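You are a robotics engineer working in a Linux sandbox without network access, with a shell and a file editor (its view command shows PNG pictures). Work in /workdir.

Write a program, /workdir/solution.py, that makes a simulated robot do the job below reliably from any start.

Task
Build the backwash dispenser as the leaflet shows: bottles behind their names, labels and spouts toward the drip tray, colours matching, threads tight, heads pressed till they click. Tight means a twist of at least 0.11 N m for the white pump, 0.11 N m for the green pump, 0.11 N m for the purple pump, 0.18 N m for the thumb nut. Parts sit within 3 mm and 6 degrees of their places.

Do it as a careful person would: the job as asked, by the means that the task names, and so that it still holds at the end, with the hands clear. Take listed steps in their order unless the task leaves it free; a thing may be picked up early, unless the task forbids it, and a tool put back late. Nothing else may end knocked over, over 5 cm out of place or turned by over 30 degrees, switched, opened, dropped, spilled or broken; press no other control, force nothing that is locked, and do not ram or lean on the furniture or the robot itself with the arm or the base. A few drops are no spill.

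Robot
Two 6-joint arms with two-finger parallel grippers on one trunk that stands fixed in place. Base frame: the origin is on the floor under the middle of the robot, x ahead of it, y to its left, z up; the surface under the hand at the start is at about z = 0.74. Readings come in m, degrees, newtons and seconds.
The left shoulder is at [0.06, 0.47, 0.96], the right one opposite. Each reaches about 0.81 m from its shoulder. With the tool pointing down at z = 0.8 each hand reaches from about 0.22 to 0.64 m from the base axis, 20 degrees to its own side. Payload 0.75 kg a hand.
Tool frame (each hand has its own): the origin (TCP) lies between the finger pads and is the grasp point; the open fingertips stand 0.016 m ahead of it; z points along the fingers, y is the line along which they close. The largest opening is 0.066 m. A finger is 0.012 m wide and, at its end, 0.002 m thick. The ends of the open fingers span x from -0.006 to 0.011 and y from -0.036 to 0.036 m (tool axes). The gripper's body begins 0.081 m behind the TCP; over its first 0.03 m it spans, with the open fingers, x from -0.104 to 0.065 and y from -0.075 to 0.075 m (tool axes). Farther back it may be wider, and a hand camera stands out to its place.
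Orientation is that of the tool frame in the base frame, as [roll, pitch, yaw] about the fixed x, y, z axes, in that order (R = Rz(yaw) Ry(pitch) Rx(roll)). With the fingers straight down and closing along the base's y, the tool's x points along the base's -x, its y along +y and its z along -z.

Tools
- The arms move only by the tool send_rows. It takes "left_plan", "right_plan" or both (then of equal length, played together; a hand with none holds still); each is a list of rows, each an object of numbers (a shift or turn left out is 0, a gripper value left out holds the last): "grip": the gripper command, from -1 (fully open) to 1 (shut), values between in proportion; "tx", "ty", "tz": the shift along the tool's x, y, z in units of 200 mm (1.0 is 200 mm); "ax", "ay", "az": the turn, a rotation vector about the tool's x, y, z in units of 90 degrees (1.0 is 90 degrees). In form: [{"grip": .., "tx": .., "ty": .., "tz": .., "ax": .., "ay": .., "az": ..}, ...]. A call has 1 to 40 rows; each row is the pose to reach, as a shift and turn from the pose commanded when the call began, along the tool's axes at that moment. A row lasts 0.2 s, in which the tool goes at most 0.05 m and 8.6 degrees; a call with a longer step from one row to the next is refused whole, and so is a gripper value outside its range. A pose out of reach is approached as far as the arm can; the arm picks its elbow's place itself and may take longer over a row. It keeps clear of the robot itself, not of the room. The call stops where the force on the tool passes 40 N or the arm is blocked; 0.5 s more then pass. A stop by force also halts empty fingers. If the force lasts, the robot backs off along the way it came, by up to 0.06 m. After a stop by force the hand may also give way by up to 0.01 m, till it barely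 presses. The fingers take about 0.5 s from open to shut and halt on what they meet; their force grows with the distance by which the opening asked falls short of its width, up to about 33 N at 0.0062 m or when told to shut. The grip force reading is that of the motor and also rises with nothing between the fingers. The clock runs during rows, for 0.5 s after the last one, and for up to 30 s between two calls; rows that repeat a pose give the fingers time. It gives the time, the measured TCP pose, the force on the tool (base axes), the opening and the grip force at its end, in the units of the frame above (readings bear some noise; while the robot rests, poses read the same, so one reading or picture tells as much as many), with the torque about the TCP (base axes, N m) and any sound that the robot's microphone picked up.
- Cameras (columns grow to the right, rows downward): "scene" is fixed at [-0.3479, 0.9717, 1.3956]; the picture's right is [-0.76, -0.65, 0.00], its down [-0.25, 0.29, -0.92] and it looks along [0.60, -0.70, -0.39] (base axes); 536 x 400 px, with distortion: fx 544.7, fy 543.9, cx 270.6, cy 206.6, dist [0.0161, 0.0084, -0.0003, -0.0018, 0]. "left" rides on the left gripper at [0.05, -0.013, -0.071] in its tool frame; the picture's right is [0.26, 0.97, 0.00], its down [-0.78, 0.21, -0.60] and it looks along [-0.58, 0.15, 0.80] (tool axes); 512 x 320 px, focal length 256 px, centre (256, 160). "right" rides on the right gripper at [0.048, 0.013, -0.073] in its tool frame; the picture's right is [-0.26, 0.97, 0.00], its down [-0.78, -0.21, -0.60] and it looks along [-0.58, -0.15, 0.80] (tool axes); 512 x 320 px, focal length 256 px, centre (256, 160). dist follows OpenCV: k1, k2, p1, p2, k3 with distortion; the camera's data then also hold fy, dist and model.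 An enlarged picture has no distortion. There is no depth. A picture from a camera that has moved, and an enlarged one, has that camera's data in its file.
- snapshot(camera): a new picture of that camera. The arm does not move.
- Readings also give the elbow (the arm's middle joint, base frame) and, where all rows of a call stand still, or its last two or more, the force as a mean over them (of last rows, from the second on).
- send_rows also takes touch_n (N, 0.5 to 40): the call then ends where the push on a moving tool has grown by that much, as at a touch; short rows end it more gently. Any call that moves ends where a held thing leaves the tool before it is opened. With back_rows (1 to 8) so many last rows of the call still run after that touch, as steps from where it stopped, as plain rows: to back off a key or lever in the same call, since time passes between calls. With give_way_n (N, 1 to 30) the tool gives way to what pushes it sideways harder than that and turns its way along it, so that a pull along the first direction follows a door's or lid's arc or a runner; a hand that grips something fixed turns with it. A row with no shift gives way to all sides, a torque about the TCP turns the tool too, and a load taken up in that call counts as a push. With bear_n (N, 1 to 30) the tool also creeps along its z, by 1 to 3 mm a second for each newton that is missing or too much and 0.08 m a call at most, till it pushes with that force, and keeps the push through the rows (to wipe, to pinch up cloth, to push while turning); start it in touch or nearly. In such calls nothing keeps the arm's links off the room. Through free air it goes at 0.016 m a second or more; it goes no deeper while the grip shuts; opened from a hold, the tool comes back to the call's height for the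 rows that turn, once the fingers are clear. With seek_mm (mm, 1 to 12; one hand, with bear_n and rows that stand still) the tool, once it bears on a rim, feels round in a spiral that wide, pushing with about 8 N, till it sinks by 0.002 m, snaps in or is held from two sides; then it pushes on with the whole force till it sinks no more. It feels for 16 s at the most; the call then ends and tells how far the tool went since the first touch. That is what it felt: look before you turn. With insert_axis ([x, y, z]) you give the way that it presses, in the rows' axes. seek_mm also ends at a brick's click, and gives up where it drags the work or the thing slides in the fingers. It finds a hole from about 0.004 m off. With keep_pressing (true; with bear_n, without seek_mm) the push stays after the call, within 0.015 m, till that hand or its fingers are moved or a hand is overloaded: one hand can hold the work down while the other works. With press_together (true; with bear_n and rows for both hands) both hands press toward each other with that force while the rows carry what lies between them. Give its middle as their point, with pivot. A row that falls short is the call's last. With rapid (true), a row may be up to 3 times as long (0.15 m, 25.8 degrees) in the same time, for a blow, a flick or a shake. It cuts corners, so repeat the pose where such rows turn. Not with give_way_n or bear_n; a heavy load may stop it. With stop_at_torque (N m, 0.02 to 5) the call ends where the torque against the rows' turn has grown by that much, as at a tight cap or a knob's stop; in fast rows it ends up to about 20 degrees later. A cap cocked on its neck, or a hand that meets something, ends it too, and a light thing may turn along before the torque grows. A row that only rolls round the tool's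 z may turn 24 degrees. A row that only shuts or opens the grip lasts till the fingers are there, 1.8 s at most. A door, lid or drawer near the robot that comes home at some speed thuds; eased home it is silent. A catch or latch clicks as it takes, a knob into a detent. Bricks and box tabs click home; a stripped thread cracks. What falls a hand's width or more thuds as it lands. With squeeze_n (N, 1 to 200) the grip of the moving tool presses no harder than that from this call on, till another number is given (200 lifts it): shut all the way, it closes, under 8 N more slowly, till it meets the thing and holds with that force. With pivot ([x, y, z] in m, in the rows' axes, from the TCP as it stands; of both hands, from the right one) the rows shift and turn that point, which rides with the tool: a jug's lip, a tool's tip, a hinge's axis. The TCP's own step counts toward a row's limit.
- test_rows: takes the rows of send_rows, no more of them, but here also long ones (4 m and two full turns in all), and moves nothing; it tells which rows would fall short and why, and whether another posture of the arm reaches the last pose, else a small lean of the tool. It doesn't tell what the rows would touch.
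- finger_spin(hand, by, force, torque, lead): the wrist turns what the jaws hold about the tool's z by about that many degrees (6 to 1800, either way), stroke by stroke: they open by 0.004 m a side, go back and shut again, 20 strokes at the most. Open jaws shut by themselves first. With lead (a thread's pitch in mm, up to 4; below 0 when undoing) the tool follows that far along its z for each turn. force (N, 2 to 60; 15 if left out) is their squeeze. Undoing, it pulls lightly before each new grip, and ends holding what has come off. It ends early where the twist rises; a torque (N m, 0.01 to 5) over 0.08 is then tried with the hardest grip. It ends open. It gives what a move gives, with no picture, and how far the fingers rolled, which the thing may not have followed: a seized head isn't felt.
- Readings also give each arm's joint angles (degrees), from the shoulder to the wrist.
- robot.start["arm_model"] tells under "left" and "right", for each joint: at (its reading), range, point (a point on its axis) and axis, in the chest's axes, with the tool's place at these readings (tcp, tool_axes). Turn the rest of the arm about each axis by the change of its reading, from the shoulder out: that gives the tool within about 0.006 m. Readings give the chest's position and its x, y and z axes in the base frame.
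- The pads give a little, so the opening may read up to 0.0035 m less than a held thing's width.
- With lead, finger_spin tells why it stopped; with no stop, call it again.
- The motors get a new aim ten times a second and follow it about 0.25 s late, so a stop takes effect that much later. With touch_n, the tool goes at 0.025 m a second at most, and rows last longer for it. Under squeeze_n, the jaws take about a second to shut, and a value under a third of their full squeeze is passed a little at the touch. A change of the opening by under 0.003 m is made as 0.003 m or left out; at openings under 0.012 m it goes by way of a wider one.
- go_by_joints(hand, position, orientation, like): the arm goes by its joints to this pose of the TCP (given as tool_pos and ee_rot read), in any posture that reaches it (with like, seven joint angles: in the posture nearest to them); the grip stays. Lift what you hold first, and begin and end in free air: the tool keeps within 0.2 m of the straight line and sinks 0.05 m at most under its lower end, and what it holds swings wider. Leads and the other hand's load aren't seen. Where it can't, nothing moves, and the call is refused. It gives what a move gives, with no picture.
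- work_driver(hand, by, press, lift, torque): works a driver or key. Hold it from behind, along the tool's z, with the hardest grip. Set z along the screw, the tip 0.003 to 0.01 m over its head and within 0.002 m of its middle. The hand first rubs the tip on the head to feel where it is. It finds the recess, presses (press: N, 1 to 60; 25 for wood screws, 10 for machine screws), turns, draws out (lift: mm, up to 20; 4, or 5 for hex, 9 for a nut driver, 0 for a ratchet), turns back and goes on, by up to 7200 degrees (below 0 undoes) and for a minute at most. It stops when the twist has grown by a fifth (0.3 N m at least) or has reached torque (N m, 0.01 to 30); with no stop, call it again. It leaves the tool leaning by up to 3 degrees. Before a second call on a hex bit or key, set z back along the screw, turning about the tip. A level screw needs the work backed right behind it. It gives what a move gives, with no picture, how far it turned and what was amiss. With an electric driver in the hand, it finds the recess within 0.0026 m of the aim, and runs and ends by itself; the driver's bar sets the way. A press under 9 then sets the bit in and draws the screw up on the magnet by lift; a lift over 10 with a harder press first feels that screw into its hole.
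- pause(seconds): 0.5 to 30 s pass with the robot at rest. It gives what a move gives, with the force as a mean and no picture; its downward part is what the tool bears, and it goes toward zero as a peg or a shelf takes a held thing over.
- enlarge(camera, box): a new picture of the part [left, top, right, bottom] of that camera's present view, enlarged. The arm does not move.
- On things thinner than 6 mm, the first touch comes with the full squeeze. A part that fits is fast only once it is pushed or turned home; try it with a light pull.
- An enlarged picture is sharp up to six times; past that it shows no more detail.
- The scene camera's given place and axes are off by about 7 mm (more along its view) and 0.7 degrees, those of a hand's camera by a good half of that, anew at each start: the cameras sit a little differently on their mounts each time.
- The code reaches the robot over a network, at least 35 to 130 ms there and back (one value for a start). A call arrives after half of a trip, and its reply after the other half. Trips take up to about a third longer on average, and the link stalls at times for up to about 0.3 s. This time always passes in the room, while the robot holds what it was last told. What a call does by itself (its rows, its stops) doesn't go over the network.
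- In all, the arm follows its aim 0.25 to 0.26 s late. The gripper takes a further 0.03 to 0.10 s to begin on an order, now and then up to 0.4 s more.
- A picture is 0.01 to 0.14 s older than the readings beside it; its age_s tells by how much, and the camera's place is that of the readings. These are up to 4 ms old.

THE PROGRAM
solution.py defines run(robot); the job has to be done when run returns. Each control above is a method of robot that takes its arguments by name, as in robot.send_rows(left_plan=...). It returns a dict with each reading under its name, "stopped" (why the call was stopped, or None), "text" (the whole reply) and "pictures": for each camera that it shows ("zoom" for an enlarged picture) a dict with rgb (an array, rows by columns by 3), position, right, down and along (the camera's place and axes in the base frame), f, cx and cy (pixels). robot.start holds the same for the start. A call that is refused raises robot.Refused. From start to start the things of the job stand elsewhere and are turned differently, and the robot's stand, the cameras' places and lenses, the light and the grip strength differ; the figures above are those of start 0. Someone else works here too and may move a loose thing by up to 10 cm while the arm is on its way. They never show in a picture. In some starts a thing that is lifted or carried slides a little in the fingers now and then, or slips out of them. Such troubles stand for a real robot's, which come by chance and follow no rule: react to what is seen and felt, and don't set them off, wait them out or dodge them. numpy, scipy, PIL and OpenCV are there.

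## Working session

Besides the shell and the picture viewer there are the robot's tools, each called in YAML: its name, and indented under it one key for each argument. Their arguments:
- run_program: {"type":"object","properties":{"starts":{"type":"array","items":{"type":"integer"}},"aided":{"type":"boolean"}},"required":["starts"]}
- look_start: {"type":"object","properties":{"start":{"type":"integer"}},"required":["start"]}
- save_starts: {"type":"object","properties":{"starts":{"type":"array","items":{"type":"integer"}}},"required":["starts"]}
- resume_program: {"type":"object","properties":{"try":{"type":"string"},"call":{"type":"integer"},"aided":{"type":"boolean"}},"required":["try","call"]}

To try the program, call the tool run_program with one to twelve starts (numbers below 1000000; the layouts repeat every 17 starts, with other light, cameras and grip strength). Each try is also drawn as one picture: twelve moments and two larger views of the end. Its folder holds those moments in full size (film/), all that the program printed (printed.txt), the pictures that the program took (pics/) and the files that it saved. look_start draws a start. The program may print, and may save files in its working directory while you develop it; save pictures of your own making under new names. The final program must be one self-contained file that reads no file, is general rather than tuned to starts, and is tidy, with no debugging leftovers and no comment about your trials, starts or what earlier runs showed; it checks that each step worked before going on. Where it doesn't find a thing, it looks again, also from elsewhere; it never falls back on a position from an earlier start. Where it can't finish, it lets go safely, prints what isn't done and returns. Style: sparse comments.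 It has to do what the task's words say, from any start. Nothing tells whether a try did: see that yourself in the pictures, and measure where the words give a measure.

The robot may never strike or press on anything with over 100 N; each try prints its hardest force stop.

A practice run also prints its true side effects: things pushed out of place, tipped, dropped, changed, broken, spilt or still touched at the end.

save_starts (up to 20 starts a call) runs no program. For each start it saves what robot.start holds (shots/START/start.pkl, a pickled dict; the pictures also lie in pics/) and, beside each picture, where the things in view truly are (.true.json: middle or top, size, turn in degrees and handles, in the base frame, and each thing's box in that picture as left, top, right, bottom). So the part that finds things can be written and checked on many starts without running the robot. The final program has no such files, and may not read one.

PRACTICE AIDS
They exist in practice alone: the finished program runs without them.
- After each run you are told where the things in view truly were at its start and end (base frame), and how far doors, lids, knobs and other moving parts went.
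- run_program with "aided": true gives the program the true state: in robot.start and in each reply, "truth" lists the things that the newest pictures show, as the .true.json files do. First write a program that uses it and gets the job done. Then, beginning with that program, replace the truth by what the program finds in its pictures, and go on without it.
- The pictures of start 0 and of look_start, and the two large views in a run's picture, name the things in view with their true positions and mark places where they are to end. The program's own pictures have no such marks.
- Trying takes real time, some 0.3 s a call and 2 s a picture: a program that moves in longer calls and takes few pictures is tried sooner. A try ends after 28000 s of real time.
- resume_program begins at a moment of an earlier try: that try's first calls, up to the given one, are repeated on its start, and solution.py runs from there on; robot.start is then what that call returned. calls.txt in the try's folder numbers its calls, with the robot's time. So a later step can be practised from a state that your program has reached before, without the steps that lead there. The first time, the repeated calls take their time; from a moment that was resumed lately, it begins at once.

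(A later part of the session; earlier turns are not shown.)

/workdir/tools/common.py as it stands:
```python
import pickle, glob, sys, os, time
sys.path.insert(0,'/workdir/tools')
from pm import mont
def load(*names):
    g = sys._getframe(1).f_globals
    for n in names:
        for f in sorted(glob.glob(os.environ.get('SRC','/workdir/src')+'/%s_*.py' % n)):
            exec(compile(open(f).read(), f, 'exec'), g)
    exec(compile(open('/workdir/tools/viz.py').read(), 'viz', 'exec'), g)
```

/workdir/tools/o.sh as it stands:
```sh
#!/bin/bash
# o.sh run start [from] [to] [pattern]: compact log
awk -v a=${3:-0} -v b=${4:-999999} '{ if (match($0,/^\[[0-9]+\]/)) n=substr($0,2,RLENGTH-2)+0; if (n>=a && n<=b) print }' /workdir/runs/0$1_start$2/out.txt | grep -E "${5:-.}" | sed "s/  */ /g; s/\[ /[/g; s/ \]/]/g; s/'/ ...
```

```bash
cd /workdir && cat src/k_fit.py src/l_job.py
```

```text
# ---------------------------------------------------------------- fitting parts

# How far over its seat a part meets the rim and is past it (mm), and how nearly square it has to be (degrees).
ENTRY = dict(tray=(6.3, 4.6, (0.6, 1.2, 0.4)), grid=(14, 8, (0.7, 1.5, 0.3)), bottle=(9.5, 4.5, (1, 1, 1)),
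             bar=(28, 8, (0.5, 1.2, 0.2)), nut=(12, 10, (1, 1, 5)), pump=(14, 10.5, (1, 1, 5)), head=(11, 9, (1, 1, 1)))
BENEATH = dict(grid='tray', pump='bottle', head='pump')
# For threaded parts: height, width and depth of the grasp (mm), the squeeze to tighten with and the twist asked for.
THREADED = dict(nut=(12, 27, 9, 200, 0.18), pump=(12, 33.4, 8, 25, 0.11))
DRAG = 0.09     # N m that the joints' friction adds to a twist


class Fitting(Fetching):
    def off(self, part, goal=None):
        """How far the part is from a pose, else from its place, in that pose's axes, in mm and degrees."""
        offsets = [twist(inv(T) @ part.T) / margins(1, 1) for T in (self.goals(part) if goal is None else [goal])]
        return min(offsets, key=lambda d: abs(d[5]))

    def seated(self, part, height=2.0, turned=5.1):
        return (np.abs(self.off(part)) < (2.9, 2.9, height, 4, 4, turned)).all()

    def seat(self, part, goal):
        """The part's goal as a node that rides on what the part is to sit on."""
        base = self.all(BENEATH[part.kind], part.colour)[0] if part.kind in BENEATH else self.stand
        play = (0, 0) if base is self.stand else (base.p - self.place(base)[:3, 3])[:2]
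        return Node(inv(base.T) @ shift(*play) @ goal, base)

    def over(self, arm, seat, height):
        return self.carrying(arm, shift(z=height * MM) @ seat.T)

    def oversee(self, arm, part, seat):
        """Measures a part at its seat with the other camera in a new place; tells whether it showed."""
        for _ in range(2):
            self.watch(arm, np.vstack([apply(T, part.shape.corners * (1.2, 1.1, 1)) for T in (part.T, shift(z=0.02) @ seat.T)]))
            if self.sight(arm, part, seat) > 0.6:
                return True
        return False

    def dip(self, arm, pump, seat):
        """Lowers a pump's tube through the bottle's neck."""
        tip = -0.1 * EZ
        for _ in range(5):
            for _ in range(3):
                arm.settle(self.over(arm, seat, 122), margins((1.5, 1.5, 4), 2), apply(arm.load, tip), 2)
                self.sight(arm, pump, seat)
                if norm(apply(inv(seat.T) @ pump.T, tip)[:2]) < 3 * MM:
                    break
            arm.slide(self.over(arm, seat, 96), 0.1, free=False)
            self.sight(arm, pump, seat)
            if self.off(pump, seat.T)[2] < 106 and norm(apply(inv(seat.T) @ pump.T, tip)[:2]) < 9 * MM:
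                arm.slide(self.over(arm, seat, 55), 0.15)
                return self.sight(arm, pump, seat)
            arm.slide(shift(z=0.025) @ arm.hand.T, 0.15)
        raise Trouble(f'the tube of the {pump} does not go in')

    def enter(self, arm, part, seat):
        """Lowers the held part past the rim of its seat."""
        entry, inside, degrees = ENTRY[part.kind]
        scale, ends = margins((0.7, 0.7, 2), degrees), np.outer(pm(part.shape.hi[1]), EY)
        for attempt in range(6):
            arm.slide(self.over(arm, seat, entry + 9), 0.12)
            self.sight(arm, part, seat)
            H, point = self.over(arm, seat, 0), arm.load[:3, 3]
            for radius in (1.6, 2.2 + 0.3 * attempt):
                if not arm.sink(H, scale, point) and self.off(part, seat.T)[2] > (inside if part.kind in SMALL else 2):
                    arm.wiggle(H, point, 3, radius, 0.4)
            shown = self.sight(arm, part, seat) > 0.55
            heights = apply(inv(seat.T) @ part.T, ends * (part.kind not in SMALL))[:, 2] / MM
            if shown and heights.max() < inside and norm(self.off(part, seat.T)[:2]) < 4.5:
                return
            if part.kind in ('tray', 'grid') and np.ptp(heights) > 3:
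                seat.rel = seat.rel @ shift(*1.2 * MM * unit(ends[heights.argmin()]))
            arm.slide(self.over(arm, seat, entry + 16), 0.12)
            if attempt % 2:
                self.oversee(arm, part, seat)
        raise Trouble(f'the {part} does not go in')

    def lodged(self, part):
        return self.seated(part, ENTRY[part.kind][1], 45) if part.kind in SMALL else self.seated(part)

    def examine(self, part):
        """Looks afresh whether a part that is near its seat lies in it."""
        part.attach(None)
        arm, _ = self.view(part)
        goal = min(self.goals(part), key=lambda T: abs(self.off(part, T)[5]))
        part.fallen = not (self.find_stand(arm) and self.oversee(arm, part, self.seat(part, goal)) and self.lodged(part))
        part.attach(None if part.fallen else self.stand)
        return not part.fallen

    def install(self, part):
        if part.fallen and self.depth_in_seat(part) and part in self.things and self.examine(part):
            return
        arm, goal = self.bring(part)
        seat = self.seat(part, goal)
        if not self.oversee(arm, part, seat):
            raise Trouble(f'the {part} does not show in the fingers')
        if part.kind == 'pump':
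            self.dip(arm, part, seat)
        self.link.heard = ''
        self.enter(arm, part, seat)
        if part.kind in THREADED:
            H = arm.hand.T
            self.swing(arm, shift(z=-2 * MM) @ H, part.p, 0, self.arc(arm, H, part, self.space(part, arm=arm), 4)[0], free=False)
        if part.kind == 'head':
            self.press(arm, self.carrying(arm, seat.T), arm.load[:3, 3], (16, 24))
        arm.relax()
        self.withdraw(arm, self.release(arm, self.stand))
        part.fallen = False
        if not (self.sight(arm, part, seat) > 0.6 and self.lodged(part)) and not self.examine(part):
            raise Trouble(f'the {part} does not sit right')

    def clicked(self):
        return 'snap' in self.link.heard or 'click' in self.link.heard

    def press(self, arm, H, point, forces):
        for force in forces:
            if not self.clicked():
                arm.wiggle(H, point, force, rows=5)

    def push_home(self, head):
        """Presses a head that has not clicked yet with the shut fingers."""
        if not self.clicked():
            arm, G, arc = self.wrench(self.all('pump', head.colour)[0])
            H = shift(*head.p) @ pinch((0, 0, 23), turn(EZ, -arc / 2) @ frame(G), 16)
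            self.reach_for(arm, head, H, 0)
            arm.settle(H, margins(1.5, 3), tries=2)
            self.press(arm, H, (PAD * MM, 0, 16 * MM), (22, 30, 38))
            arm.slide(shift(z=0.03) @ H)
            arm.grip(WIDEST)
            self.find_hand(arm, {head: spread((0.5, 0.5, 5), 1)}, 9)
        if not self.clicked():
            raise Trouble(f'the {head} does not click')

    def aim(self, head):
        """Turns a head that is home till its spout points to the tray."""
        for _ in range(3):
            if abs(self.off(head)[5]) < 2.5:
                return
            move = Planner(self.arms, head, self.space(head)).direct(head.T, self.goals(head), 0)
            if not move:
                break
            arm, seat = move.arm, self.seat(head, move.goal)
            self.reach_for(arm, head, head.T @ move.grasp, move.gap)
            arm.settle(head.T @ move.grasp, margins(1.2, 1.5), tries=4)
            arm.grip(0, 15)
            self.oversee(arm, head, seat)
            for _ in range(3):
                if abs(self.off(head)[5]) > 1:
                    self.swing(arm, arm.hand.T, head.p, 0, -self.off(head)[5], 0.25, free=False)
                    self.sight(arm, head, seat)
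            arm.grip(move.gap, rows=2)
            self.withdraw(arm, head)
            self.sight(arm, head, seat)
        if abs(self.off(head)[5]) > 5:
            raise Trouble(f'the spout of the {head} points aside')

    def arc(self, arm, H, part, space, limit):
        """How far the hand can go round the part from H, clockwise and the other way."""
        turns = np.arange(-75, 76, 5)
        poses = [about(part.p, turn(EZ, a)) @ H for a in turns]
        Q = arm.joints(poses)
        ends = []
        for step in (-1, 1):
            k = len(turns) // 2
            while (0 <= k + step < len(turns) and strain(Q[k + step]) < limit and np.abs(Q[k + step] - Q[k]).max() < 15
                   and space.hand_room(arm, poses[k + step], int(THREADED[part.kind][1] + LET_GO)) > 2.5):
                k += step
            ends.append(turns[k])
        return ends

    def swing(self, arm, H, axis, start, end, speed=1.0, **options):
        turns = np.linspace(start, end, int(abs(end - start) / 4) + 2)[1:]
        return arm.follow(arm.joints([about(axis, turn(EZ, a)) @ H for a in turns]), speed, **options)

    def wrench(self, part):
        """The arm, the grasp and the length of the best stroke for turning the part."""
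        z, _, depth = THREADED[part.kind][:3]
        space, best = self.space(part, *self.all('head', part.colour)), (0, None, None, 0)
        for arm, lean, aside in itertools.product(self.arms, range(0, 76, 5), (-30, 0, 30)):
            G = pinch((0, 0, z), pointing(heading(part.p - arm.shoulder) + aside, lean), depth)
            H = shift(*self.place(part)[:3, 3]) @ G
            for limit in (1.5, 3, 5) if strain(arm.joints(H)) < 4 else ():
                lo, hi = self.arc(arm, H, part, space, limit)
                merit = (hi - lo) ** 0.5 / (1 + (lean / 80) ** 2 + limit / 12)
                best = max(best, (merit, arm, turn(EZ, hi) @ G, hi - lo), key=lambda b: b[0])
        if best[3] < 15:
            raise Trouble(f'there is no room to turn the {part}')
        return best[1:]

    def screw(self, part):
        """Runs the part down its thread with a light grip, then tightens it with a firm one."""
        arm, G, arc = self.wrench(part)
        _, width, _, squeeze, torque = THREADED[part.kind]
        gap, turned, twists = int(width + LET_GO), 0, [0, 0]

        def stroke(squeeze, length, speed, **options):
            self.find_hand(arm, {part: spread((0.2, 0.2, 1), 0.01)})
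            H = shift(*part.p) @ G
            if not arm.settle(H, margins(1.5, 2), tries=2):
                arm.sink(H, margins(1.5, 2), (0, 0, 0), patience=2)
            arm.grip(0, squeeze)
            if abs(arm.gap - width) > 4:
                raise Trouble(f'the fingers miss the {part}')
            stopped = self.swing(arm, shift(z=-MM) @ H, part.p, 0, -min(length, arc), speed, free=False, **options)
            went, felt = yaw_of(arm.hand.T @ inv(H)), arm.torque[2] - DRAG
            arm.grip(gap)
            self.swing(arm, H, part.p, went, 0)
            return 'torque' in (stopped or ''), felt
        self.reach_for(arm, part, shift(*part.p) @ G, gap)
        while sorted(twists)[-2] < torque and len(twists) < 14 and turned < 4000:
            turned += arc
            if stroke(10, arc, 1, stop_at_torque=0.08)[0]:
                # A stop would jolt the part backward, so firm strokes run on till the fingers slide.
                for _ in range(4):
                    if sorted(twists)[-2] < torque:
                        twists.append(stroke(squeeze, 25, 0.25)[1])
        self.withdraw(arm, part)
        if max(twists) < torque / 2:
            raise Trouble(f'the {part} does not get tight')
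        if max(twists) < torque:
            print(f'Not done: the fingers slide on the {part} at {max(twists):.2f} N m.')
        if not self.seated(part, 1.5):
            self.oversee(arm, part, self.seat(part, self.place(part)))
        if not self.seated(part):
            raise Trouble(f'the {part} is tight but not down')


# ---------------------------------------------------------------- the job

MOST_TOW = 0.04, 12       # how far the stand may be drawn and turned


def dispenser_shape(s):
    s.box(pm(26, ROW), pm(144), (0, 170))


class Job(Fitting):
    def post_grasp(self, arm, step):
        post = apply(self.stand.T, (ROW * MM, arm.side * POST * MM, 0.05))
        here, there, best = self.space(), self.space(*self.assembly()), (np.inf, None)
        for aside, lean in itertools.product(range(-40, 41, 10), range(45, 81, 5)):
            H = shift(*post) @ pinch((0, 0, 0), pointing(heading(post - arm.shoulder) + aside, lean), 6)
            cost = here.way_out(arm, H, 28)[0] + there.way_out(arm, shift(*step) @ H, 28)[0] + abs(aside) / 100
            best = min(best, (cost, H), key=lambda b: b[0])
        return best[1]

    def best_stand(self, effort):
        """The pose near its first one in which the stand makes for the least effort."""
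        home, best = self.stand.T, (effort(), None)
        for share, turned in itertools.product((0.5, 1), (0, -0.5, 0.5, -1, 1)):
            self.stand.T = shift(-share * MOST_TOW[0]) @ self.bench @ turn(EZ, share * turned * MOST_TOW[1])
            hit = [b for b in self.things if b not in self.assembly() and overlap(b, self.stand) > -6]
            cost = 2 + share + abs(turned) + len(hit)
            if cost < best[0] and self.stand.p[0] < home[0, 3] and all(b.kind in SMALL for b in hit):
                best = min(best, (cost + effort(), self.stand.T), key=lambda b: b[0])
        self.stand.T = home
        return best[1]

    def tow(self, effort):
        """Draws the stand a few centimetres nearer, post by post, if that spares much effort."""
        goal = Node(self.best_stand(effort), None, self.stand.shape)
        if goal.rel is None:
            return
        for part in self.loose():
            if overlap(part, goal) > -6:
                self.set_aside(part, [goal])
        self.draw_stand(goal)

    def draw_stand(self, goal):
        for arm in self.arms * 2:
            post, pivot = [np.array([ROW, side * POST, 0]) * MM for side in (arm.side, -arm.side)]
            step = apply(goal.T, post) - apply(self.stand.T, post)
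            H = self.post_grasp(arm, step) if step[0] < -0.012 else None
            if H is not None:
                self.reach_for(arm, None, H, 28)
                arm.settle(H, margins(1.5, 2), tries=3)
                arm.grip(0)
                if arm.gap > 8:
                    start, post, pivot = arm.hand.p, *apply(self.stand.T, [post, pivot])
                    self.haul(arm, shift(*step[:2]) @ arm.hand.T)
                    went = (arm.hand.p - start) * (1, 1, 0)
                    self.stand.T = shift(*went) @ about(post, align(post - pivot, post + went - pivot)) @ self.stand.T
                arm.grip(28, rows=2)
                self.withdraw(arm, None)
                self.watch(arm, apply(self.stand.T, self.stand.shape.corners))

    def clear_stand(self):
        """Moves what lies on the stand or would be shut in behind the dispenser."""
        dispenser = Node(np.eye(4), self.stand, built(dispenser_shape))
        self.regain()
        for part in self.loose():
            def effort(*extra):
                return self.access(part, self.loose(), extra)[0]
            if part.kind in SMALL and effort() > 12:
                self.tow(effort)
            if part.kind in SMALL and (overlap(part, self.stand) > -3 or effort(dispenser) > effort() + 2):
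                self.set_aside(part, [dispenser])

    def stretch(self):
        """How awkward the bar and the pumps will be to fit."""
        move = self.plan(*self.all('bar'))
        far = [min(norm((self.place(pump)[:3, 3] - arm.shoulder)[:2]) for arm in self.arms) for pump in self.all('pump')]
        return (move.cost if move else 50) + max(max(far) - 0.69, 0) / 0.007

    def return_holder(self):
        while self.holder_trail:
            holder, = self.all('holder')
            self.inspect(holder)
            self.drag(holder, self.holder_trail[-1])
            self.holder_trail.pop()

    def free_hand(self, arm):
        """After a trouble: puts back what the hand still holds, and backs off."""
        part = arm.held
        if part and part.kind != 'holder' and arm.empty:
            self.release(arm).fallen = True
            if self.depth_in_seat(part):
                part.T = shift(z=(self.place(part) - part.T)[2, 3] + 6 * MM * (part.kind in SMALL)) @ part.T
            else:
                self.lose(part)
        elif part and part.kind != 'holder':
            self.attempt(self.lift, arm, self.depth_in_seat(part) + 0.005)
            return self.lay_down(arm, *arm.origin)
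        elif part:
            self.rough.add(self.release(arm))
        elif arm.gap < WIDEST - 3:
            arm.grip(arm.gap + LET_GO, rows=2)
        if arm.gap < WIDEST - 3 or self.space().hand_room(arm, arm.hand.T, WIDEST) < 10:
            self.withdraw(arm, part)

    def attempt(self, step, *arguments):
        try:
            step(*arguments)
            return True
        except Exception as trouble:
            print(f'Trouble: {trouble}.')
            return False

    def persist(self, step, *arguments):
        """Does a step, and does it again after a trouble; tells whether it got done."""
        for _ in range(7):
            if self.attempt(step, *arguments):
                return True
            if not all(any(self.attempt(self.free_hand, arm) for _ in range(3)) for arm in self.arms):
                break
        return False

    def agenda(self):
        """The steps in the leaflet's order."""
        yield 'finding the parts', self.explore
        yield 'clearing the stand', self.clear_stand
        for kind in RISE:
            parts = sorted(self.all(kind), key=lambda part: part.colour != 'green' if kind in SMALL else SLOT.get(part.colour, 0))
            for part in parts:
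                yield f'fitting the {part}', self.install, part
                if kind == 'pump':
                    yield f'tightening the {part}', self.screw, part
                if kind == 'head':
                    yield f'pressing the {part} home', self.push_home, part
                    yield f'aiming the {part}', self.aim, part
            if kind == 'bottle':
                yield 'drawing the stand within reach', self.tow, self.stretch
            for part in parts if kind == 'nut' else ():
                yield 'tightening a nut', self.screw, part
        for head in self.all('head'):
            yield f'checking the {head}', self.review, head

    def review(self, head):
        """Looks once more at a head, which the work on its neighbours may have moved."""
        if not self.examine(head):
            raise Trouble(f'the {head} is off its place')
        self.aim(head)

    def rest(self):
        for arm in self.arms:
            self.go(arm, arm.parking)

    def build(self):
        for name, *step in self.agenda():
            if not self.persist(*step):
                print(f'Not done: {name}, and the steps after it.')
                break
        if not self.persist(self.return_holder):
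            print('Not done: putting the holder back.')
        self.persist(self.rest)


def run(robot):
    cv2.setNumThreads(1)
    Job(robot).build()
```

```bash
cd /workdir && cat src/g_world.py; cat exp/full.py exp/drops.py; cat tools/ed.py
```

```text
# ---------------------------------------------------------------- getting about and getting one's bearings

SIGHT_LINES = np.array([pointing(azimuth, slant, roll) for slant in (0, 15, 30, 45, 60)
                        for azimuth in range(0, 360, 30 if slant else 360) for roll in range(0, 360, 30)])
ERROR_MODES = np.c_[np.diag([0.3, 0.35, 0.35, 0.5, 0.5, 0.5, 0.5, 0.7, 0.3]), [-1.0, 0, 0, 2.8, 0, 0, 0, 0, 0],
                    [0, 0.85, -1.3, 0, 1.7, 0, 0, 0, 0], [0, 0, 0, 0, 0, 2.4, 0, 0, 0]]


def whitener(cov):
    return np.linalg.inv(np.linalg.cholesky(cov))


class Bearings:
    """Knows where the hands truly are and moves them through free air."""

    def __init__(self, robot):
        self.link = Link(robot)
        self.arms = self.link.arms
        self.stand = Part('stand', shift(0.55, 0, TABLE))
        self.leaflet = Part('leaflet', shift(0.63, 0, TABLE))
        self.leaflet.attach(self.stand)
        self.things, self.sightings = [self.stand, self.leaflet], []
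        self.bench, self.floor, self.bounds = self.stand.T, TABLE + 0.13, (-0.55, 0.7)
        self.parked, self.chance, self.leaflet_seen = [], np.random.default_rng(0), 10

    def other(self, arm):
        return self.arms[arm is self.arms[0]]

    def inland(self, X):
        """How far points are from the bench's edges."""
        x, y, _ = np.moveaxis(apply(inv(self.bench), X), -1, 0)
        return np.min([x + 0.27, 0.36 - x, 0.63 - abs(y)], axis=0)

    def bodies(self, *without):
        return [b for b in self.things if b not in without] + [b for arm in self.arms for b in (arm.fingers, arm.body)]

    def space(self, *without, arm=None):
        bodies = [b for b in self.things if b not in without and not (arm and b is arm.held)]
        return Space(bodies + ([self.other(arm).body, self.other(arm).fingers] if arm else []), self.bounds, self.floor)

    def go(self, arm, q, speed=1.0):
        other = self.other(arm)
        if other not in self.parked:
            self.travel(other, other.parking)
        self.parked = [other]
        self.travel(arm, q, speed)

    def travel(self, arm, q, speed=1.0):
        if q is None:
            raise Trouble(f'the {arm} arm finds no place to look from')
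        if arm.astray or arm.flipped:
            arm.reset(arm.parking if arm.flipped else arm.q)
        arm.trust_joints()
        arm.rebase()
        stopped = arm.follow(self.space(arm=arm).route(arm, q, round(float(arm.gap)), self.inland), speed)
        arm.rebase()
        if stopped:
            raise Trouble(f'the {arm} arm was stopped on its way: {stopped}')

    def vantage(self, arm, X, weights, targets, distances, others, near=0.33, wish=None):
        """The share of the weighted points that the arm's camera can see at best, and the posture for it."""
        eye = arm.camera.rel[:3, 3]
        sight = shift(*eye) @ align(EZ, (0.004, 0, 0.016) - eye)
        H = np.vstack([shift(*t) @ SIGHT_LINES @ shift(z=-d) @ inv(sight) for t in targets for d in distances])
        Q = arm.joints(H)
        keep = (strain(Q) < 4) & (H[:, 2, 3] > self.floor + 0.04)
        H, Q = H[keep], Q[keep]
        C = H @ arm.camera.rel
        c = (X - C[:, None, :3, 3]) @ C[:, :3, :3]
        gain = arm.sees(c) * np.minimum(near / norm(c), 1) ** 2 * weights
        gain *= np.exp(-0.05 * strain(Q) - np.abs(Q - arm.q).max(1) / 1500)[:, None]
        if wish:
            gain *= wish(Q, C)[:, None]
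        best, space, bound = (0, None), self.space(arm=arm), gain.sum(1)
        for k in np.argsort(-bound)[:400]:
            if bound[k] <= 1.03 * best[0]:
                break
            if space.travel_room(arm, Q[k], WIDEST).min() > 20:
                best = max(best, (gain[k] @ ~hidden(C[k, :3, 3], X, others), Q[k]), key=lambda b: b[0])
        return best

    def fit_camera(self, arm):
        """Finds how the camera sits on the hand, from the fingers' outlines."""
        given, pairs = {arm.camera: arm.camera.rel}, []
        for gap in (14, 40, WIDEST):
            arm.grip(gap)
            pairs.append((arm.picture(), Node(np.eye(4), arm.hand, finger_shape(round(float(arm.gap), 1)))))
        wide, fingers = pairs[-1]
        T = search(wide, fingers, [arm.hand.T @ shift(z=z * MM) for z in range(-9, 10, 3)], 14, on_table=False)[0][1]
        arm.camera.rel = inv(T) @ arm.camera.T
        for reach in (8, 5, 3):
            fit = Fit([], [], {arm.camera: spread(3.5, 0.3)}, (), reach, given, pairs)
        arm.map_view(wide)
        return np.mean([fit.score(body) for _, body in pairs])

    def sight_stand(self, arm, wide, reach):
        probe, best = Node(self.stand.T, None, self.stand.shape), (0, None)
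        steps = np.arange(-reach, reach + 1, 60) * MM
        poses = [self.stand.T @ flat(x, y, 0, yaw) for x in steps for y in steps for yaw in range(-20, 21, 4)]
        for _, probe.rel in search(wide, probe, poses, 60, [arm.fingers], 7):
            for span in (18, 10, 5):
                fit = Fit([wide], [probe], {probe: spread(20, 5)}, [arm.fingers], span)
            best = max(best, (fit.score(probe), probe.T), key=lambda b: b[0])
            if best[0] > 0.82:
                break
        if best[0] < 0.68:
            return False
        probe.T = best[1]
        pics = [wide] + arm.enlarge(wide, apply(probe.T, probe.shape.corners))
        fit = Fit(pics, [probe], {arm.hand: spread(20, 5)}, [arm.fingers], 2.5)
        self.sightings.append((arm, arm.q, inv(probe.T) @ arm.hand.T, whitener(fit.cov(arm.hand) + spread(1, 0.2))))
        around = apply(probe.T, [(x, y, 0) for x in np.arange(-0.2, 0.1, 0.03) for y in np.arange(-0.3, 0.3, 0.03)])
        arm.casts += wide.at(wide.hues[..., :2], around[wide.shows(around, [probe, arm.fingers])]).tolist()
        self.solve_joints()
        return True

    def sight_leaflet(self, arm, wide):
        probe, others = Node(np.eye(4), None, self.leaflet.shape), [arm.fingers, self.stand]
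        poses = [self.stand.T @ flat(x, y, 0, yaw) for x in (0.12, 0.18, 0.24) for y in np.arange(-0.18, 0.19, 0.06)
                 for yaw in range(-12, 13, 6)]
        for _, probe.T in search(wide, probe, poses, 35, others, 6, 2):
            for span in (16, 8, 4):
                fit = Fit([wide], [probe], {probe: spread((20, 20, 2), (0.3, 0.3, 3))}, others, span)
            seen = fit.seen.get(probe, 0) * fit.score(probe) ** 6
            if seen > self.leaflet_seen and fit.cov(probe)[1, 1] < (4 * MM) ** 2:
                self.leaflet_seen, self.leaflet.T = seen, probe.T

    def solve_joints(self):
        """Fits the stand's place and both arms' joint errors to the sightings of the stand."""
        prior = whitener(ERROR_MODES @ ERROR_MODES.T)

        def residuals(x):
            S, errors = flat(*x[:2] * MM, TABLE, x[2]), dict(zip(self.arms, x[3:].reshape(2, -1)))
            return np.concatenate([prior @ e for e in errors.values()] + [
                W @ twist(inv(S @ H) @ arm.fk(q + arm.offsets(q, errors[arm]))) for arm, q, H, W in self.sightings])
        x = np.r_[self.stand.p[:2] / MM, yaw_of(self.stand.T), self.arms[0].errors, self.arms[1].errors]
        x = least_squares(residuals, x, loss='soft_l1', f_scale=2.5, ftol=1e-4).x
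        misfit = norm(residuals(x)[18:].reshape(-1, 6))
        if len(misfit) > 3 and misfit.max() > 8:
            del self.sightings[misfit.argmax()]
            return self.solve_joints()
        self.stand.T = flat(*x[:2] * MM, TABLE, x[2])
        for arm, errors in zip(self.arms, x[3:].reshape(2, -1)):
            arm.errors = errors
            arm.trust_joints()

    def calibrate(self):
        X = self.stand.shape.edges[::25, :3]
        for arm in self.arms:
            been, camera = [], 0

            def novelty(Q, C):
                apart = np.min([norm((Q - q) * (2, 2, 1, 1, 1, 1)) for q in been] + [np.full(len(Q), 150)], axis=0)
                return (apart + 30) * (C[:, 2, 3] > TABLE + 0.26) * (1 if self.sightings else C[:, 2, 3] - TABLE)
            while sum(s[0] is arm for s in self.sightings) < 5:
                if len(been) == 12:
                    raise Trouble(f'the {arm} camera does not find the stand')
                distances = (0.3, 0.36) if self.sightings else (0.4,)
                been.append(self.vantage(arm, apply(self.stand.T, X), 1, [self.stand.p], distances, (), 0.4, novelty)[1])
                if camera < 0.6:
                    self.go(arm, arm.parking + (0, 5 * len(been), -5 * len(been), 0, 0, 0))
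                    arm.reset(arm.q)
                    camera = self.fit_camera(arm)
                self.go(arm, been[-1])
                wide = arm.picture()
                if self.sight_stand(arm, wide, 30 if self.sightings else 120) and self.leaflet_seen < 50:
                    self.sight_leaflet(arm, wide)
        self.leaflet.attach(None)
import builtins
def print(*a):
    log('PRINT', *a)
    if sys.exc_info()[0] and not issubclass(sys.exc_info()[0], Trouble): log(traceback.format_exc())
    if sys.exc_info()[0]:
        log(' < '.join(f.name for f in traceback.extract_tb(sys.exc_info()[2])[::-1] if f.name != 'g'))
        D.troubles += 1
        if D.troubles > D.most: raise SystemExit('too many troubles')
D.troubles, D.most = 0, 7
_persist = Job.persist
def persist(self, step, *a):
    name = getattr(step, '__name__', '')
    r = _persist(self, step, *a)
    log('STEP', name, a if a and isinstance(a[0], Part) else '', r, a and isinstance(a[0], Part) and truth_of(a[0]), 'clock', self.link.reading['clock'], 'real %.0f' % (time.time() - D.t0)); checkpoint(self)
    return r
Job.persist = persist
@guarded
def run(robot):
    D.w = Job(robot); D.w.build()
# practice only: lets chosen parts go in mid-carry, to test the recovery
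D.most = 24; D.dropping = None; D.rng = np.random.default_rng(START())
D.drops = list(D.rng.choice(['tray', 'grid', 'bottle', 'bottle', 'bar', 'nut', 'pump', 'head', 'head'], 5, replace=False))
_travel = Bearings.travel
def travel(w, arm, q, *a):
    if arm.held and arm.held.kind in D.drops and norm(arm.pose(q)[:3, 3] - arm.hand.p) > 0.1 and norm((arm.load_at(q) - w.place(arm.held)[:3, 3])[:2]) < 0.03:
        D.drops.remove(arm.held.kind); D.dropping = arm
    try: return _travel(w, arm, q, *a)
    finally: D.dropping = None
Bearings.travel = travel
_send = Arm.send
def send(arm, poses, gap=None, **o):
    if D.dropping is not arm: return _send(arm, poses, gap, **o)
    D.dropping = None; k = max(1, int(len(poses) * D.rng.uniform(0.15, 0.85)))
    _send(arm, poses[:k]); log('PRINT DROP', arm.held, ps(arm.held.T)); _send(arm, poses[k:k + 3], min(arm.gap + 12, WIDEST)); _send(arm, [arm.command], 0)
    raise Trouble(f'the {arm.held} slipped out')
Arm.send = send
def ed(f, *pairs):
    import glob
    f, = glob.glob('/workdir/src/%s_*.py' % f) if len(f) == 1 else ['/workdir/' + f]
    s = open(f).read()
    for a, b in zip(pairs[::2], pairs[1::2]):
        if isinstance(a, tuple):
            i = s.index(a[0]); j = s.index(a[1], i + 1) if a[1] else len(s); assert s.count(a[0]) == 1, a
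            s = s[:i] + b + s[j:]
        else:
            assert s.count(a) == 1, (s.count(a), a)
            s = s.replace(a, b)
    open(f, 'w').write(s)
```

```bash
cd /workdir && sed -n '/^class Space/,$p' src/f_plan.py
```

```text
class Space:
    """The things that a hand has to keep clear of."""

    def __init__(self, bodies, bounds, floor=TABLE):
        self.X = np.vstack([apply(b.T, b.shape.points) for b in bodies]).astype(np.float32)
        self.X = self.X[self.X[:, 2] > TABLE + 3 * MM]
        self.bounds, self.floor, self.known = bounds, floor, {}

    def room(self, shape, T, far=0.03):
        """The shape's distance from things, from walls and from the table, in mm."""
        C = apply(T, shape.corners)
        lo, hi = C.min(0), C.max(0)
        X = self.X[self.X[:, 2] > lo[2] - far]
        X = (X[((X > lo - far) & (X < hi + far)).all(1)] - T[:3, 3]) @ T[:3, :3]
        X = X[((X > shape.lo - far) & (X < shape.hi + far)).all(1)]
        walls = lo[1] - self.bounds[0], self.bounds[1] - hi[1], max(lo[::2] - TRUNK)
        return np.minimum([shape.distance(X).min() if len(X) else far, min(walls), lo[2] - self.floor], far) / MM

    def hand_room(self, arm, T, gap):
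        key = (arm.side, gap, (T[:3] * 2000).round().astype(int).tobytes())
            self.known[key] = min(self.room(hand_shape(gap, arm.side), T) + (0, 0, 3))

    def way_out(self, arm, T, gap, length=0.055):
        """The cost of the best straight way between T and free air, and its far end."""
        best = np.inf, None
        here = self.hand_room(arm, T, gap)
        for up in (0.0, 1.0, 5.0) if here > 1 else ():
            way = [shift(*unit(up * EZ - T[:3, 2]) * length * s) @ T for s in (0.15, 0.35, 0.65, 1)]
            cost = strain(arm.joints(way)).max() / 2 + 0.02 * up
            if cost < best[0]:
                room = min(here, *[self.hand_room(arm, W, gap) - 1.5 * i for i, W in enumerate(way)])
                cost += (max(8 - room, 0) / 3.5) ** 2 + max(3.5 - room, 0) ** 2 if room > 1 else np.inf
                if cost < best[0]:
                    best = cost, way[-1]
                if room >= min(here, 8):
                    break
        return best

    def travel_room(self, arm, q, gap):
        T = arm.pose(q)
        room = self.room(hand_shape(gap, arm.side), T)
        return np.minimum(room, self.room(arm.held.shape, T @ arm.load)) if arm.held else room

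    def roomiest(self, arm, T, gap, enough, shifts):
        """Of some straight moves from T, the first that has enough room, or else the least cramped."""
        def ease(d):
            Q = arm.joints([shift(*s * d) @ T for s in (0, 0.15, 0.35, 0.65, 1)])
            room = [min(*self.travel_room(arm, q, gap)[:2], enough) for q in Q[1:]]
            return Q[:, 2].min() > 24 and np.abs(np.diff(Q, axis=0)).max() < 40, round(min(room) + np.mean(room))
        return max(shifts, key=ease)

    def ways(self, arm, goal):
        """Ever more roundabout ways to the goal."""
        def raised(q, height):
            T = arm.pose(q)
            inward = unit((arm.shoulder - T[:3, 3]) * (1, 1, 0))
            Q = arm.joints([shift(*height * EZ + back * inward) @ T for back in (0, 0.03, 0.06, 0.1, 0.15)])
            cost = strain(Q) + 0.3 * np.arange(5) + np.abs(Q - q).max(1) / 60
            return Q[cost.argmin()] if cost.min() < np.inf else q - (0, 110 * height, 0, 0, 0, 0)
        yield [goal]
        heights = np.array([arm.pose(q)[2, 3] for q in (arm.q, goal)])
        for height in (0.04, 0.08, 0.13, 0.2):
            yield [raised((arm.q + goal) / 2, height), goal]
            a, b = map(raised, (arm.q, goal), heights.max() + height - 0.04 - heights)
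            yield [a, b, goal]
            yield [a, raised((a + b) / 2, 0.06), b, goal]

    def maze(self, arm, goal, clear, slack):
        """Grows trees of free steps from both ends till they meet, and cuts the corners of that way."""
        chance, trees = np.random.default_rng(len(self.X)), ([[arm.q]], [[goal]])
        for k in range(1200):
            ours, theirs = trees[k % 2], trees[1 - k % 2]
            aim = chance.dirichlet(np.ones(3)) @ (arm.q, goal, arm.parking) + chance.normal(0, 8 * STRIDE)
            way = min(ours, key=lambda way: norm((way[-1] - aim) / STRIDE)) if k % 4 < 2 else ours[chance.integers(len(ours))]
            q = way[-1] + unit(unit((aim - way[-1]) / STRIDE) + chance.normal(0, 0.4, 6)) * STRIDE * chance.uniform(1, 8)
            q = arm.bearing(q, arm.load_at(q), slack / 2) if slack < 180 else q
            if possible(q) and clear(way[-1], q):
                ours.append(way + [q])
                back = min(theirs, key=lambda way: norm((way[-1] - q) / STRIDE))
                if clear(q, back[-1]):
                    way = ours[-1] + back[::-1] if k % 2 == 0 else back + ours[-1][::-1]
                    for i in range(len(way) - 2, 0, -1):
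                        if clear(way[i - 1], way[i + 1]):
                            del way[i]
                    return way[1:]

    def low_ways(self, arm, goal):
        """Ways that take a load round things and raise it only near the higher end, the lowest first."""
        A, B = arm.load_at(arm.q), arm.load_at(goal)
        aside, low, corners = unit(np.cross(B - A, EZ)), min(A[2], B[2]), []
        for s, d, z in itertools.product((0.15, 0.4, 0.65, 0.85, 1), np.arange(-4, 5) * 0.045, (0, 0.03)):
            C = np.r_[(A + s * (B - A) + d * aside)[:2], low + z]
            corners.append([C] + [np.r_[C[:2], B[2]]] * int(B[2] > C[2] + 0.02))

        def legs(corners):
            X = np.array([A, *corners, B])
            return norm(np.diff(X, axis=0)), (X[1:, 2] + X[:-1, 2]) / 2 - TABLE
        for X in sorted([[]] + corners, key=lambda X: legs(X)[0] @ legs(X)[1] ** 2 * (1 + 0.05 * len(X))):
            shares = np.cumsum(legs(X)[0]) / (legs(X)[0].sum() + 1e-9)
            yield [arm.bearing(arm.q + s * (goal - arm.q), C, 180 if tilt_of(arm.held.T) > 25 else 10)
                   for s, C in zip(shares, X)] + [goal]

    def steadied(self, arm, way, slack):
        """The way, changed so that what the hand holds goes low and straight and tilts by at most some degrees."""
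        X, out = np.array([arm.load_at(q) for q in [arm.q] + way]), [arm.q]
        X[:, 2] = np.minimum(X[:, 2], max(X[0, 2], X[-1, 2], TABLE + 0.25) + 0.01)
        for a, b, A, B in zip([arm.q] + way, way, X, X[1:]):
            shares = np.linspace(0, 1, 4 + int(np.abs(b - a).max() / 25))[1:]
            out += [arm.bearing(a + s * (b - a), A + s * (B - A), slack) for s in shares]
        return out[1:-1] + way[-1:] if possible(np.array(out[1:-1])) and np.abs(np.diff(out, axis=0)).max() < 70 else None

    def route(self, arm, goal, gap, edge):
        """Joint postures that lead to the goal through free air; loads go low, level and well in from the bench's edge."""
        poses = arm.pose(arm.q), arm.pose(goal)
        ends = [(T[:3, 3], self.travel_room(arm, q, gap) - 2) for T, q in zip(poses, (arm.q, goal))]

        def inland(T):
            return edge(apply(T @ arm.load, arm.held.shape.middle)) if arm.held else 1

        def clear(a, b):
            n = int(np.abs((b - a) / STRIDE).max() * max(8 / wanted, 1)) + 1
            for s in sorted(range(1, n + 1), key=lambda i: -(i & -i)):
                q = a + (b - a) * s / n
                T = arm.pose(q)
                need = np.min([room + (wanted - room) * min(norm(T[:3, 3] - p) / 0.1, 1) for p, room in ends], axis=0)
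                if (inland(T) < margin or (self.travel_room(arm, q, gap) < need).any()
                        or arm.held and tilt_of(T @ arm.load) > slacks[-1] + 15):
                    return False
            return True
        slacks, margin = [180], min(0.13, *map(inland, poses)) - 0.02
        if arm.held and max(tilt_of(T @ arm.load) for T in poses) < 25:
            slacks = [10, 30] + [180] * (arm.held.kind != 'bottle')
        stages = [(self.low_ways, 16, margin), (self.ways, 25, margin), (self.ways, 10, margin), (self.ways, 10, -1)]
        for source, wanted, margin in stages[not arm.held:]:
            for plain in source(arm, goal):
                ways = [self.steadied(arm, plain, slack) for slack in slacks] if arm.held else []
                for way in filter(None, ways + [plain] * (180 in slacks and source == self.ways)):
                    if all(clear(a, b) for a, b in zip([arm.q] + way, way)):
                        return way
        for wanted in (15, 8, 3):
            if way := self.maze(arm, goal, clear, slacks[-1]):
                return way
        raise Trouble(f'the {arm.name} arm finds no free way')


class Move:
    def __init__(self, cost, arm, grasp, width, gap, goal):
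        self.cost, self.arm, self.grasp, self.width, self.gap, self.goal = cost, arm, grasp, width, gap, goal
        self.then = None


@functools.lru_cache
def usable_grasps(kind):
    def clear(G, width, gap, _):
        X = apply(inv(G), SHAPES[kind].points)
        return (hand_shape(int(gap), 1).distance(X).min() > 0.8 * MM
                and finger_shape(round(width + 4)).distance(X).min() > 0.5 * MM)
    ok = np.array([clear(*grasp) for grasp in zip(*grasps(kind))])
    return [column[ok] for column in grasps(kind)]


class Planner:
    """Chooses arms and grasps that take a part to one of its goal poses, by way of the table if need be."""

    def __init__(self, arms, part, space):
        self.arms, self.part, self.space = arms, part, space
        self.G, self.width, self.gap, self.cost = usable_grasps(part.kind)
        for arm in arms:
            if arm.held is part:
                self.arms, self.G = [arm], inv(arm.load)[None]
                self.width, self.gap, self.cost = np.array([[arm.width], [arm.width + LET_GO], [0]])

    def reach(self, arm, poses, rise):
        """Cost of each grasp at each pose, and up to some height over it, for the arm alone."""
        if len(poses) > 40:
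            return np.vstack([self.reach(arm, poses[i:i + 40], rise) for i in range(0, len(poses), 40)])
        H = np.array(poses)[:, None] @ self.G
        lean = 180 - tilt_of(H)
        cost = (lean / 50) ** 2 + (H[..., 2, 1] / 0.35) ** 2
        corners = np.array([(-97, 0, -84), (67, 0, -79), (0, 77, -73), (0, -77, -73)]) * MM
        ok = (lean < 95) & (np.abs(H[..., 2, 1]) < 0.65) & ((H[..., 2, :3] @ corners.T).min(-1) + H[..., 2, 3] > TABLE)
        ok &= H[..., 2, 3] + 0.0156 * H[..., 2, 2] - np.abs(H[..., 2, 1]) * self.gap * MM / 2 > TABLE
        if self.part.kind == 'pump' and tilt_of(poses[0]) < 30:
            ok &= (self.cost < MAKESHIFT) & (lean > 25)
        Q = arm.joints([shift(z=s * rise) @ H[ok] for s in (0, 0.5, 1)])
        cost[~ok] = np.inf
        cost[ok] += strain(Q).max(0) + np.where(np.ptp(Q, axis=0).max(1) < 70, 0, np.inf)
        return cost

    def crowding(self, arm, pose, i, leaving=False):
        return self.space.way_out(arm, pose @ self.G[i], int(self.width[i] + LET_GO if leaving else self.gap[i]))[0]

    def table(self, starts, goals, rise):
        """Lower bounds on the cost, by arm, start, goal and grasp."""
        return np.array([self.reach(arm, starts, 0.04)[:, None] + self.reach(arm, goals, rise) + self.cost
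                         for arm in self.arms])

    def easiest(self, poses, rise=0.04, extra=0.0):
        """The least cost of having the hand on the part in one of these poses, and the hand's body there."""
        bound = np.array([self.reach(arm, poses, rise) for arm in self.arms]) + self.cost + np.reshape(extra, (-1, 1))
        best = np.inf, None
        for k in np.argsort(bound, axis=None)[:1500]:
            a, g, i = np.unravel_index(k, bound.shape)
            if bound[a, g, i] >= best[0] - 0.2:
                break
            hand = Node(poses[g] @ self.G[i], None, hand_shape(int(self.gap[i]), self.arms[a].side))
            best = min(best, (bound[a, g, i] + self.crowding(self.arms[a], poses[g], i), hand), key=lambda b: b[0])
        return best

    def direct(self, start, goals, rise, limit=np.inf, extra=0.0):
        bound = self.table([start], goals, rise)[:, 0] + np.reshape(extra, (-1, 1))
        best = None
        for k in np.argsort(bound, axis=None)[:3000]:
            a, g, i = np.unravel_index(k, bound.shape)
            cost = bound[a, g, i]
            if cost >= limit:
                break
            if tilt_of(start) < 25:
                cost += ((np.diff(self.arms[a].joints([start, goals[g]] @ self.G[i]), axis=0)[0, 3:] / (120, 120, 240)) ** 2).sum()
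            if cost < limit:
                cost += self.crowding(self.arms[a], start, i)
            if cost < limit:
                cost += self.crowding(self.arms[a], goals[g], i, True)
            if cost < limit:
                best, limit = Move(cost, self.arms[a], self.G[i], self.width[i], int(self.gap[i]), goals[g]), cost - 0.2
        return best

    def along(self, way):
        """A grasp that serves all along a way."""
        best = None
        for arm in self.arms:
            bound = self.reach(arm, way, 0).max(0)
            bound[np.abs(np.diff(arm.joints(np.array(way)[:, None] @ self.G), axis=0)).max((0, 2)) > 60] = np.inf
            for i in np.argsort(bound):
                if bound[i] >= (best.cost if best else np.inf):
                    break
                cost = bound[i] + max(self.crowding(arm, T, i) for T in way)
                if cost < (best.cost if best else np.inf):
                    best = Move(cost, arm, self.G[i], self.width[i], int(self.gap[i]), way[-1])
        return best

    def relay(self, start, stops, extra, goals, rise, limit=np.inf):
        """The first of two moves, to the best of the stops on the table."""
        drops = [shift(z=5 * MM * (self.part.kind == 'bar')) @ T for T in stops]
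        at_stop = [np.array([self.reach(arm, poses, 0.04) for arm in self.arms]) for poses in (drops, stops)]
        ends = [np.array([self.reach(arm, poses, height).min(0) + self.cost for arm in self.arms])
                for poses, height in (([start], 0.04), (goals, rise))]
        for (a, arm), i in itertools.product(enumerate(self.arms), range(len(self.G))):
            if ends[0][a, i] < np.inf:
                ends[0][a, i] += self.crowding(arm, start, i)
        first, second = [(at + end[:, None]).min((0, 2)) for at, end in zip(at_stop, ends)]
        bound, best = first + second + extra, None
        for tried, k in enumerate(np.argsort(bound)[:150]):
            if bound[k] >= limit or (best and tried > 25):
                break
            there = self.direct(start, [drops[k]], 0.04, limit - extra[k] - second[k])
            on = there and self.direct(stops[k], goals, rise, limit - extra[k] - there.cost)
            if on:
                best, best.then, best.goal = there, on, stops[k]
                best.cost += on.cost + extra[k]
                limit = best.cost - 0.2
        return best
```

```bash
cd /workdir && W=190 tools/o.sh 35 128 400 470 | cut -c1-190 | head -70; ls runs/035_start128/p004[3-9]* | head -40
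```

```text
[401] track (True, purple bottle, 0.70 35, [-0.54 -1.43 -1.12] mm [-0.6 1.68 0.48] deg, [-0.01 0.01 0.06] mm [-0. -0. 0.] deg)
[403] track (True, purple bottle, 0.75 36, [2.72 1.06 1.02] mm [0.5 -1.65 1.9] deg, [0.01 -0. -0.05] mm [0. -0. 0.] deg)
[406] take (True, purple bottle, gap 51.0 of 52.0, [0.69 0.04 1.59] mm [0.31 0.12 -0.13] deg)
[408] measure (0.96 24, [2.1 0.36 -1.76] mm [0.61 0.29 -0.22] deg, sd, [0.71 0.27 0.28] mm [1.3 0.6 0.59] deg, gap 51.0, ([0. , -1.2, -3.4]))
[410] measure (0.96 24, [1.11 0.08 0.24] mm [0.19 -0.82 -0.17] deg, sd, [0.67 0.26 0.28] mm [1.24 0.62 0.56] deg, gap 51.0, ([0., 0., -3.]))
[412] measure (0.95 25, [0.13 -0.01 0.02] mm [0.24 0.08 -0.07] deg, sd, [0.68 0.27 0.28] mm [1.14 0.62 0.55] deg, gap 51.0, ([0. , 0.5, -3.4]))
[414] measure (0.96 25, [-0.42 0.01 -0.05] mm [-0.3 0.46 0.01] deg, sd, [0.66 0.25 0.28] mm [1.17 0.61 0.53] deg, gap 51.0, ([0.1, -0.3, -2.6]))
[416] measure (0.96 27, [-2.07 -0.3 5.6] mm [-0.96 -3.27 -0.19] deg, sd, [0.56 0.22 0.31] mm [0.93 0.66 0.43] deg, gap 51.0, ([-0.5, 0.6, -3.]))
[418] measure (0.91 28, [-0.14 -0.05 -0.4] mm [0.44 0.39 0.19] deg, sd, [0.57 0.24 0.31] mm [1.01 0.68 0.53] deg, gap 51.0, ([0.9, -1.4, 0.]))
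[438] plan ==== purple bottle right cost 2.2 relay grasp [3.3 1.2 116.] yaw -160.0 tilt 180.0 lean 0/0 q [47. 38. 73. 2. 70. 32.] [49. 39. 71. 2. 71. 34.]
[440] track (True, purple bottle, 0.56 39, [3.27 9.39 0.01] mm [-0.02 0. 6.29] deg, [-0.01 0. 0.59] mm [-0.06 -0.02 0.] deg)
[442] track (False, purple bottle, 0.47 38, [-3. 5.27 -0.] mm [-0.02 0.01 -1.77] deg, [0.01 -0. 0.64] mm [-0.02 -0.08 -0.] deg)
[444] take (False, purple bottle, gap 66.0 of 24.6, [0.69 0.84 -54.32] mm [-0.05 0.18 -0.28] deg)
[448] discover (right, 446, [purple bottle])
[448] recheck (False, purple bottle, True, [404.5 -79.5 740.] yaw 4.9 tilt 0.0)
[450] discover (right, 450, [purple bottle])
[454] discover (right, 452, [purple bottle])
[459] discover (right, 456, [purple bottle])
[464] discover (right, 461, [purple bottle])
[469] discover (right, 466, [purple bottle])
runs/035_start128/p00430w.pkl
runs/035_start128/p00433w.pkl
runs/035_start128/p00436w.pkl
runs/035_start128/p00438w.pkl
runs/035_start128/p00440w.pkl
runs/035_start128/p00442w.pkl
runs/035_start128/p00446w.pkl
runs/035_start128/p00447z.pkl
runs/035_start128/p00448z.pkl
runs/035_start128/p00450w.pkl
runs/035_start128/p00452w.pkl
runs/035_start128/p00453z.pkl
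runs/035_start128/p00454z.pkl
runs/035_start128/p00456w.pkl
runs/035_start128/p00457z.pkl
runs/035_start128/p00458z.pkl
runs/035_start128/p00459z.pkl
runs/035_start128/p00461w.pkl
runs/035_start128/p00462z.pkl
runs/035_start128/p00463z.pkl
runs/035_start128/p00464z.pkl
runs/035_start128/p00466w.pkl
runs/035_start128/p00467z.pkl
runs/035_start128/p00468z.pkl
runs/035_start128/p00469z.pkl
runs/035_start128/p00471w.pkl
runs/035_start128/p00472z.pkl
runs/035_start128/p00473z.pkl
runs/035_start128/p00474z.pkl
runs/035_start128/p00476w.pkl
runs/035_start128/p00477z.pkl
runs/035_start128/p00479w.pkl
runs/035_start128/p00480z.pkl
runs/035_start128/p00481z.pkl
runs/035_start128/p00482z.pkl
runs/035_start128/p00484w.pkl
runs/035_start128/p00485z.pkl
runs/035_start128/p00486z.pkl
runs/035_start128/p00487z.pkl
runs/035_start128/p00489w.pkl
```

```bash
cd /workdir && cat tmp/m47.py; cat tools/replay.py; cat tools/w.py
```

```text
exec(open('/workdir/tools/replay.py').read())
def again(run,start,n,kind,near):
    w,arm=world_at(run,start,n); d='/workdir/runs/%03d_start%d/'%(run,start); Z=read(d+'p%05dz.pkl'%(n+1))
    arm.enlarge=lambda *a:[Picture(Z,arm.camera)]
    old=[b for b in w.things if b.kind==kind and norm(b.p[:2]-near)<.03]
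    for b in old: w.things.remove(b); w.parts.remove(b)
    p=Part(kind,shift(*near,TABLE),old[0].colour if old else None); p.fallen=True; w.parts.append(p)
    lk=Job.likeness
    def l(wide,part,fit):
        r=lk(w,wide,part,fit); print('   z %.1f tilt %.0f score %.2f seen %.1f like %.2f'%((part.middle[2]-TABLE)*1000,tilt_of(part.T),fit.score(part),fit.seen.get(part,0),r)); return r
    w.likeness=l; w.discover(arm,arm.picture()); print(n,p in w.things,(p.middle*1000).round(),tilt_of(p.T).round())
if __name__=='__main__':
  for n in (507,510,514,517,520): again(34,120,n,'nut',(.425,.032))
"""exec: replays logged sight() calls"""
import sys,re; sys.path.insert(0,'/workdir/tools')
from common import *; load(*'abcdefghijkl'); exec(open('/workdir/tools/data.py').read())
def sights(dirs):
    for d in dirs:
        kind=None
        for l in open(d+'/out.txt'):
            m=re.match(r'\[(\d+)\] (sight|plan ==== (?:white |green |purple )?(\w+))',l)
            if m and m[3]: kind=m[3]
            elif m: yield d,int(m[1]),kind
W0=Job(FakeRobot(0))
def set_arm(w,p):
    a=w.arms[p['arm']=='right']; a.q=p['q']; a.hand.rel=p['H']; a.camera.rel=p['mount']; a.gap=p['gap']; a.fingers.shape=finger_shape(round(float(a.gap)),0.8); a.trust_sight=lambda:None
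    def picture(box=None):
        pic=Picture(p,a.camera); h=pic.hues.reshape(-1,3); h=h[h[:,2]>np.percentile(h[:,2],60)]; pic.classify(np.median(h[:,:2],axis=0)); return pic
    a.picture=picture; a.held=None; return a
def set_things(w,p):
    w.things=[Part(k,T,c) for k,c,T in p['things']]; w.stand,w.leaflet=w.things[:2]; w.parts=[b for b in w.things[2:] if b.kind!='rest']; w.bench=w.stand.T; w.names.parent=w.stand
    nuts=w.all('nut')
    if len(nuts)==2 and nuts[0].p[1]<nuts[1].p[1]: w.parts.remove(nuts[0]); w.parts.append(nuts[0])
    for b in w.parts:
        if b.kind=='bottle' and b.colour: b.shape=SHAPES['labelled']
        if b.kind in RISE and norm(b.p-w.place(b)[:3,3])<.012: b.attach(w.stand)
def stage_sight(d,n,kind):
    w=W0; z=glob.glob(d+'/p%05dz.pkl'%n); k=n-len(z); own,obs=read(d+'/p%05dw.pkl'%k),read(d+'/p%05dw.pkl'%(k-1))
    arm,other=set_arm(w,own),set_arm(w,obs); set_things(w,own); Z=[read(f) for f in z]
    other.enlarge=lambda *a:[Picture(p,other.camera) for p in Z]
    if own['held']:
        part=w.things[own['held']]; w.hold(arm,part)
    else: part=min(w.all(kind),key=lambda b:norm(b.middle-apply(arm.hand.T,(0,0,.06))))
    if part.kind=='nut' and norm((part.p-w.place(part)[:3,3])[:2])>.1: b=w.all('nut')[0]; w.parts.remove(b); w.parts.append(b)
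    goal=min(w.goals(part),key=lambda T:norm(rvec(inv(T)@part.T)))
    truth=[t for p in [own,obs]+Z for t in p['truth'] or []]
    return w,arm,part,w.seat(part,goal),truth
def error(w,part,truth):
    T=[t for t in truth if kind_of(t['name'])==part.kind and part.colour in (None,colour_of(t['name']))]; S=[t for t in truth if 'stand' in t['name']]
    if not T or not S: return None
    t=min(T,key=lambda t:norm(t['centre']-part.middle)); P=frame(w.stand.T,(*S[0]['centre'][:2],TABLE))@inv(w.stand.T)@part.T
    return np.r_[(apply(P,part.shape.middle)-t['centre'])/MM,tilt_of(P)-t['tilt']]
def world_at(run,start,n):
    """the world as at a wide picture"""
    d='/workdir/runs/%03d_start%d/'%(run,start); w=W0; p=read(d+'p%05dw.pkl'%n)
    S=pickle.load(open([f for f in sorted(glob.glob(d+'state*.pkl')) if int(f[-9:-4])<=max(n,int(min(glob.glob(d+"state*.pkl"))[-9:-4]))][-1],'rb'))
    for a,(_,mount,v) in zip(w.arms,S['arms']): a.errors,a.view,a.camera.rel,a.fix=v['errors'],v['view'],mount,np.zeros(6)
    arm=set_arm(w,p); set_things(w,p); vars(w).update(S['world']); o=w.other(arm); o.q=o.parking; o.hand.rel=o.pose(o.q); o.held=None; w.parked=[o]
    if p['held']: w.hold(arm,w.things[p['held']])
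    return w,arm
"""w.py cols scale gamma overlay globs...: montage of dev pictures -> tmp/a.png"""
import sys; sys.path.insert(0,'/workdir/tools')
from common import *; load(*'abcdef')
def read(f):
    p=pickle.load(open(f,'rb')); p['rgb']=cv2.imdecode(p['jpg'],1)[...,::-1]; return p
if __name__=='__main__':
    cols,k,g,over=int(sys.argv[1]),float(sys.argv[2]),float(sys.argv[3]),int(sys.argv[4]); ims=[]
    for f in [f for a in sys.argv[5:] for f in sorted(glob.glob(a))]:
        p=read(f); pic=Picture(p,Node(p['H']@p['mount']))
        B=[Part(a,T,c) for a,c,T in p['things']] if over else []
        ims.append((f[5:-4],draw(pic,B,[Node(p['H'],None,finger_shape(round(float(p['gap'])),0.8))],k,g)))
    mont(ims,'/workdir/tmp/a.png',cols)
```

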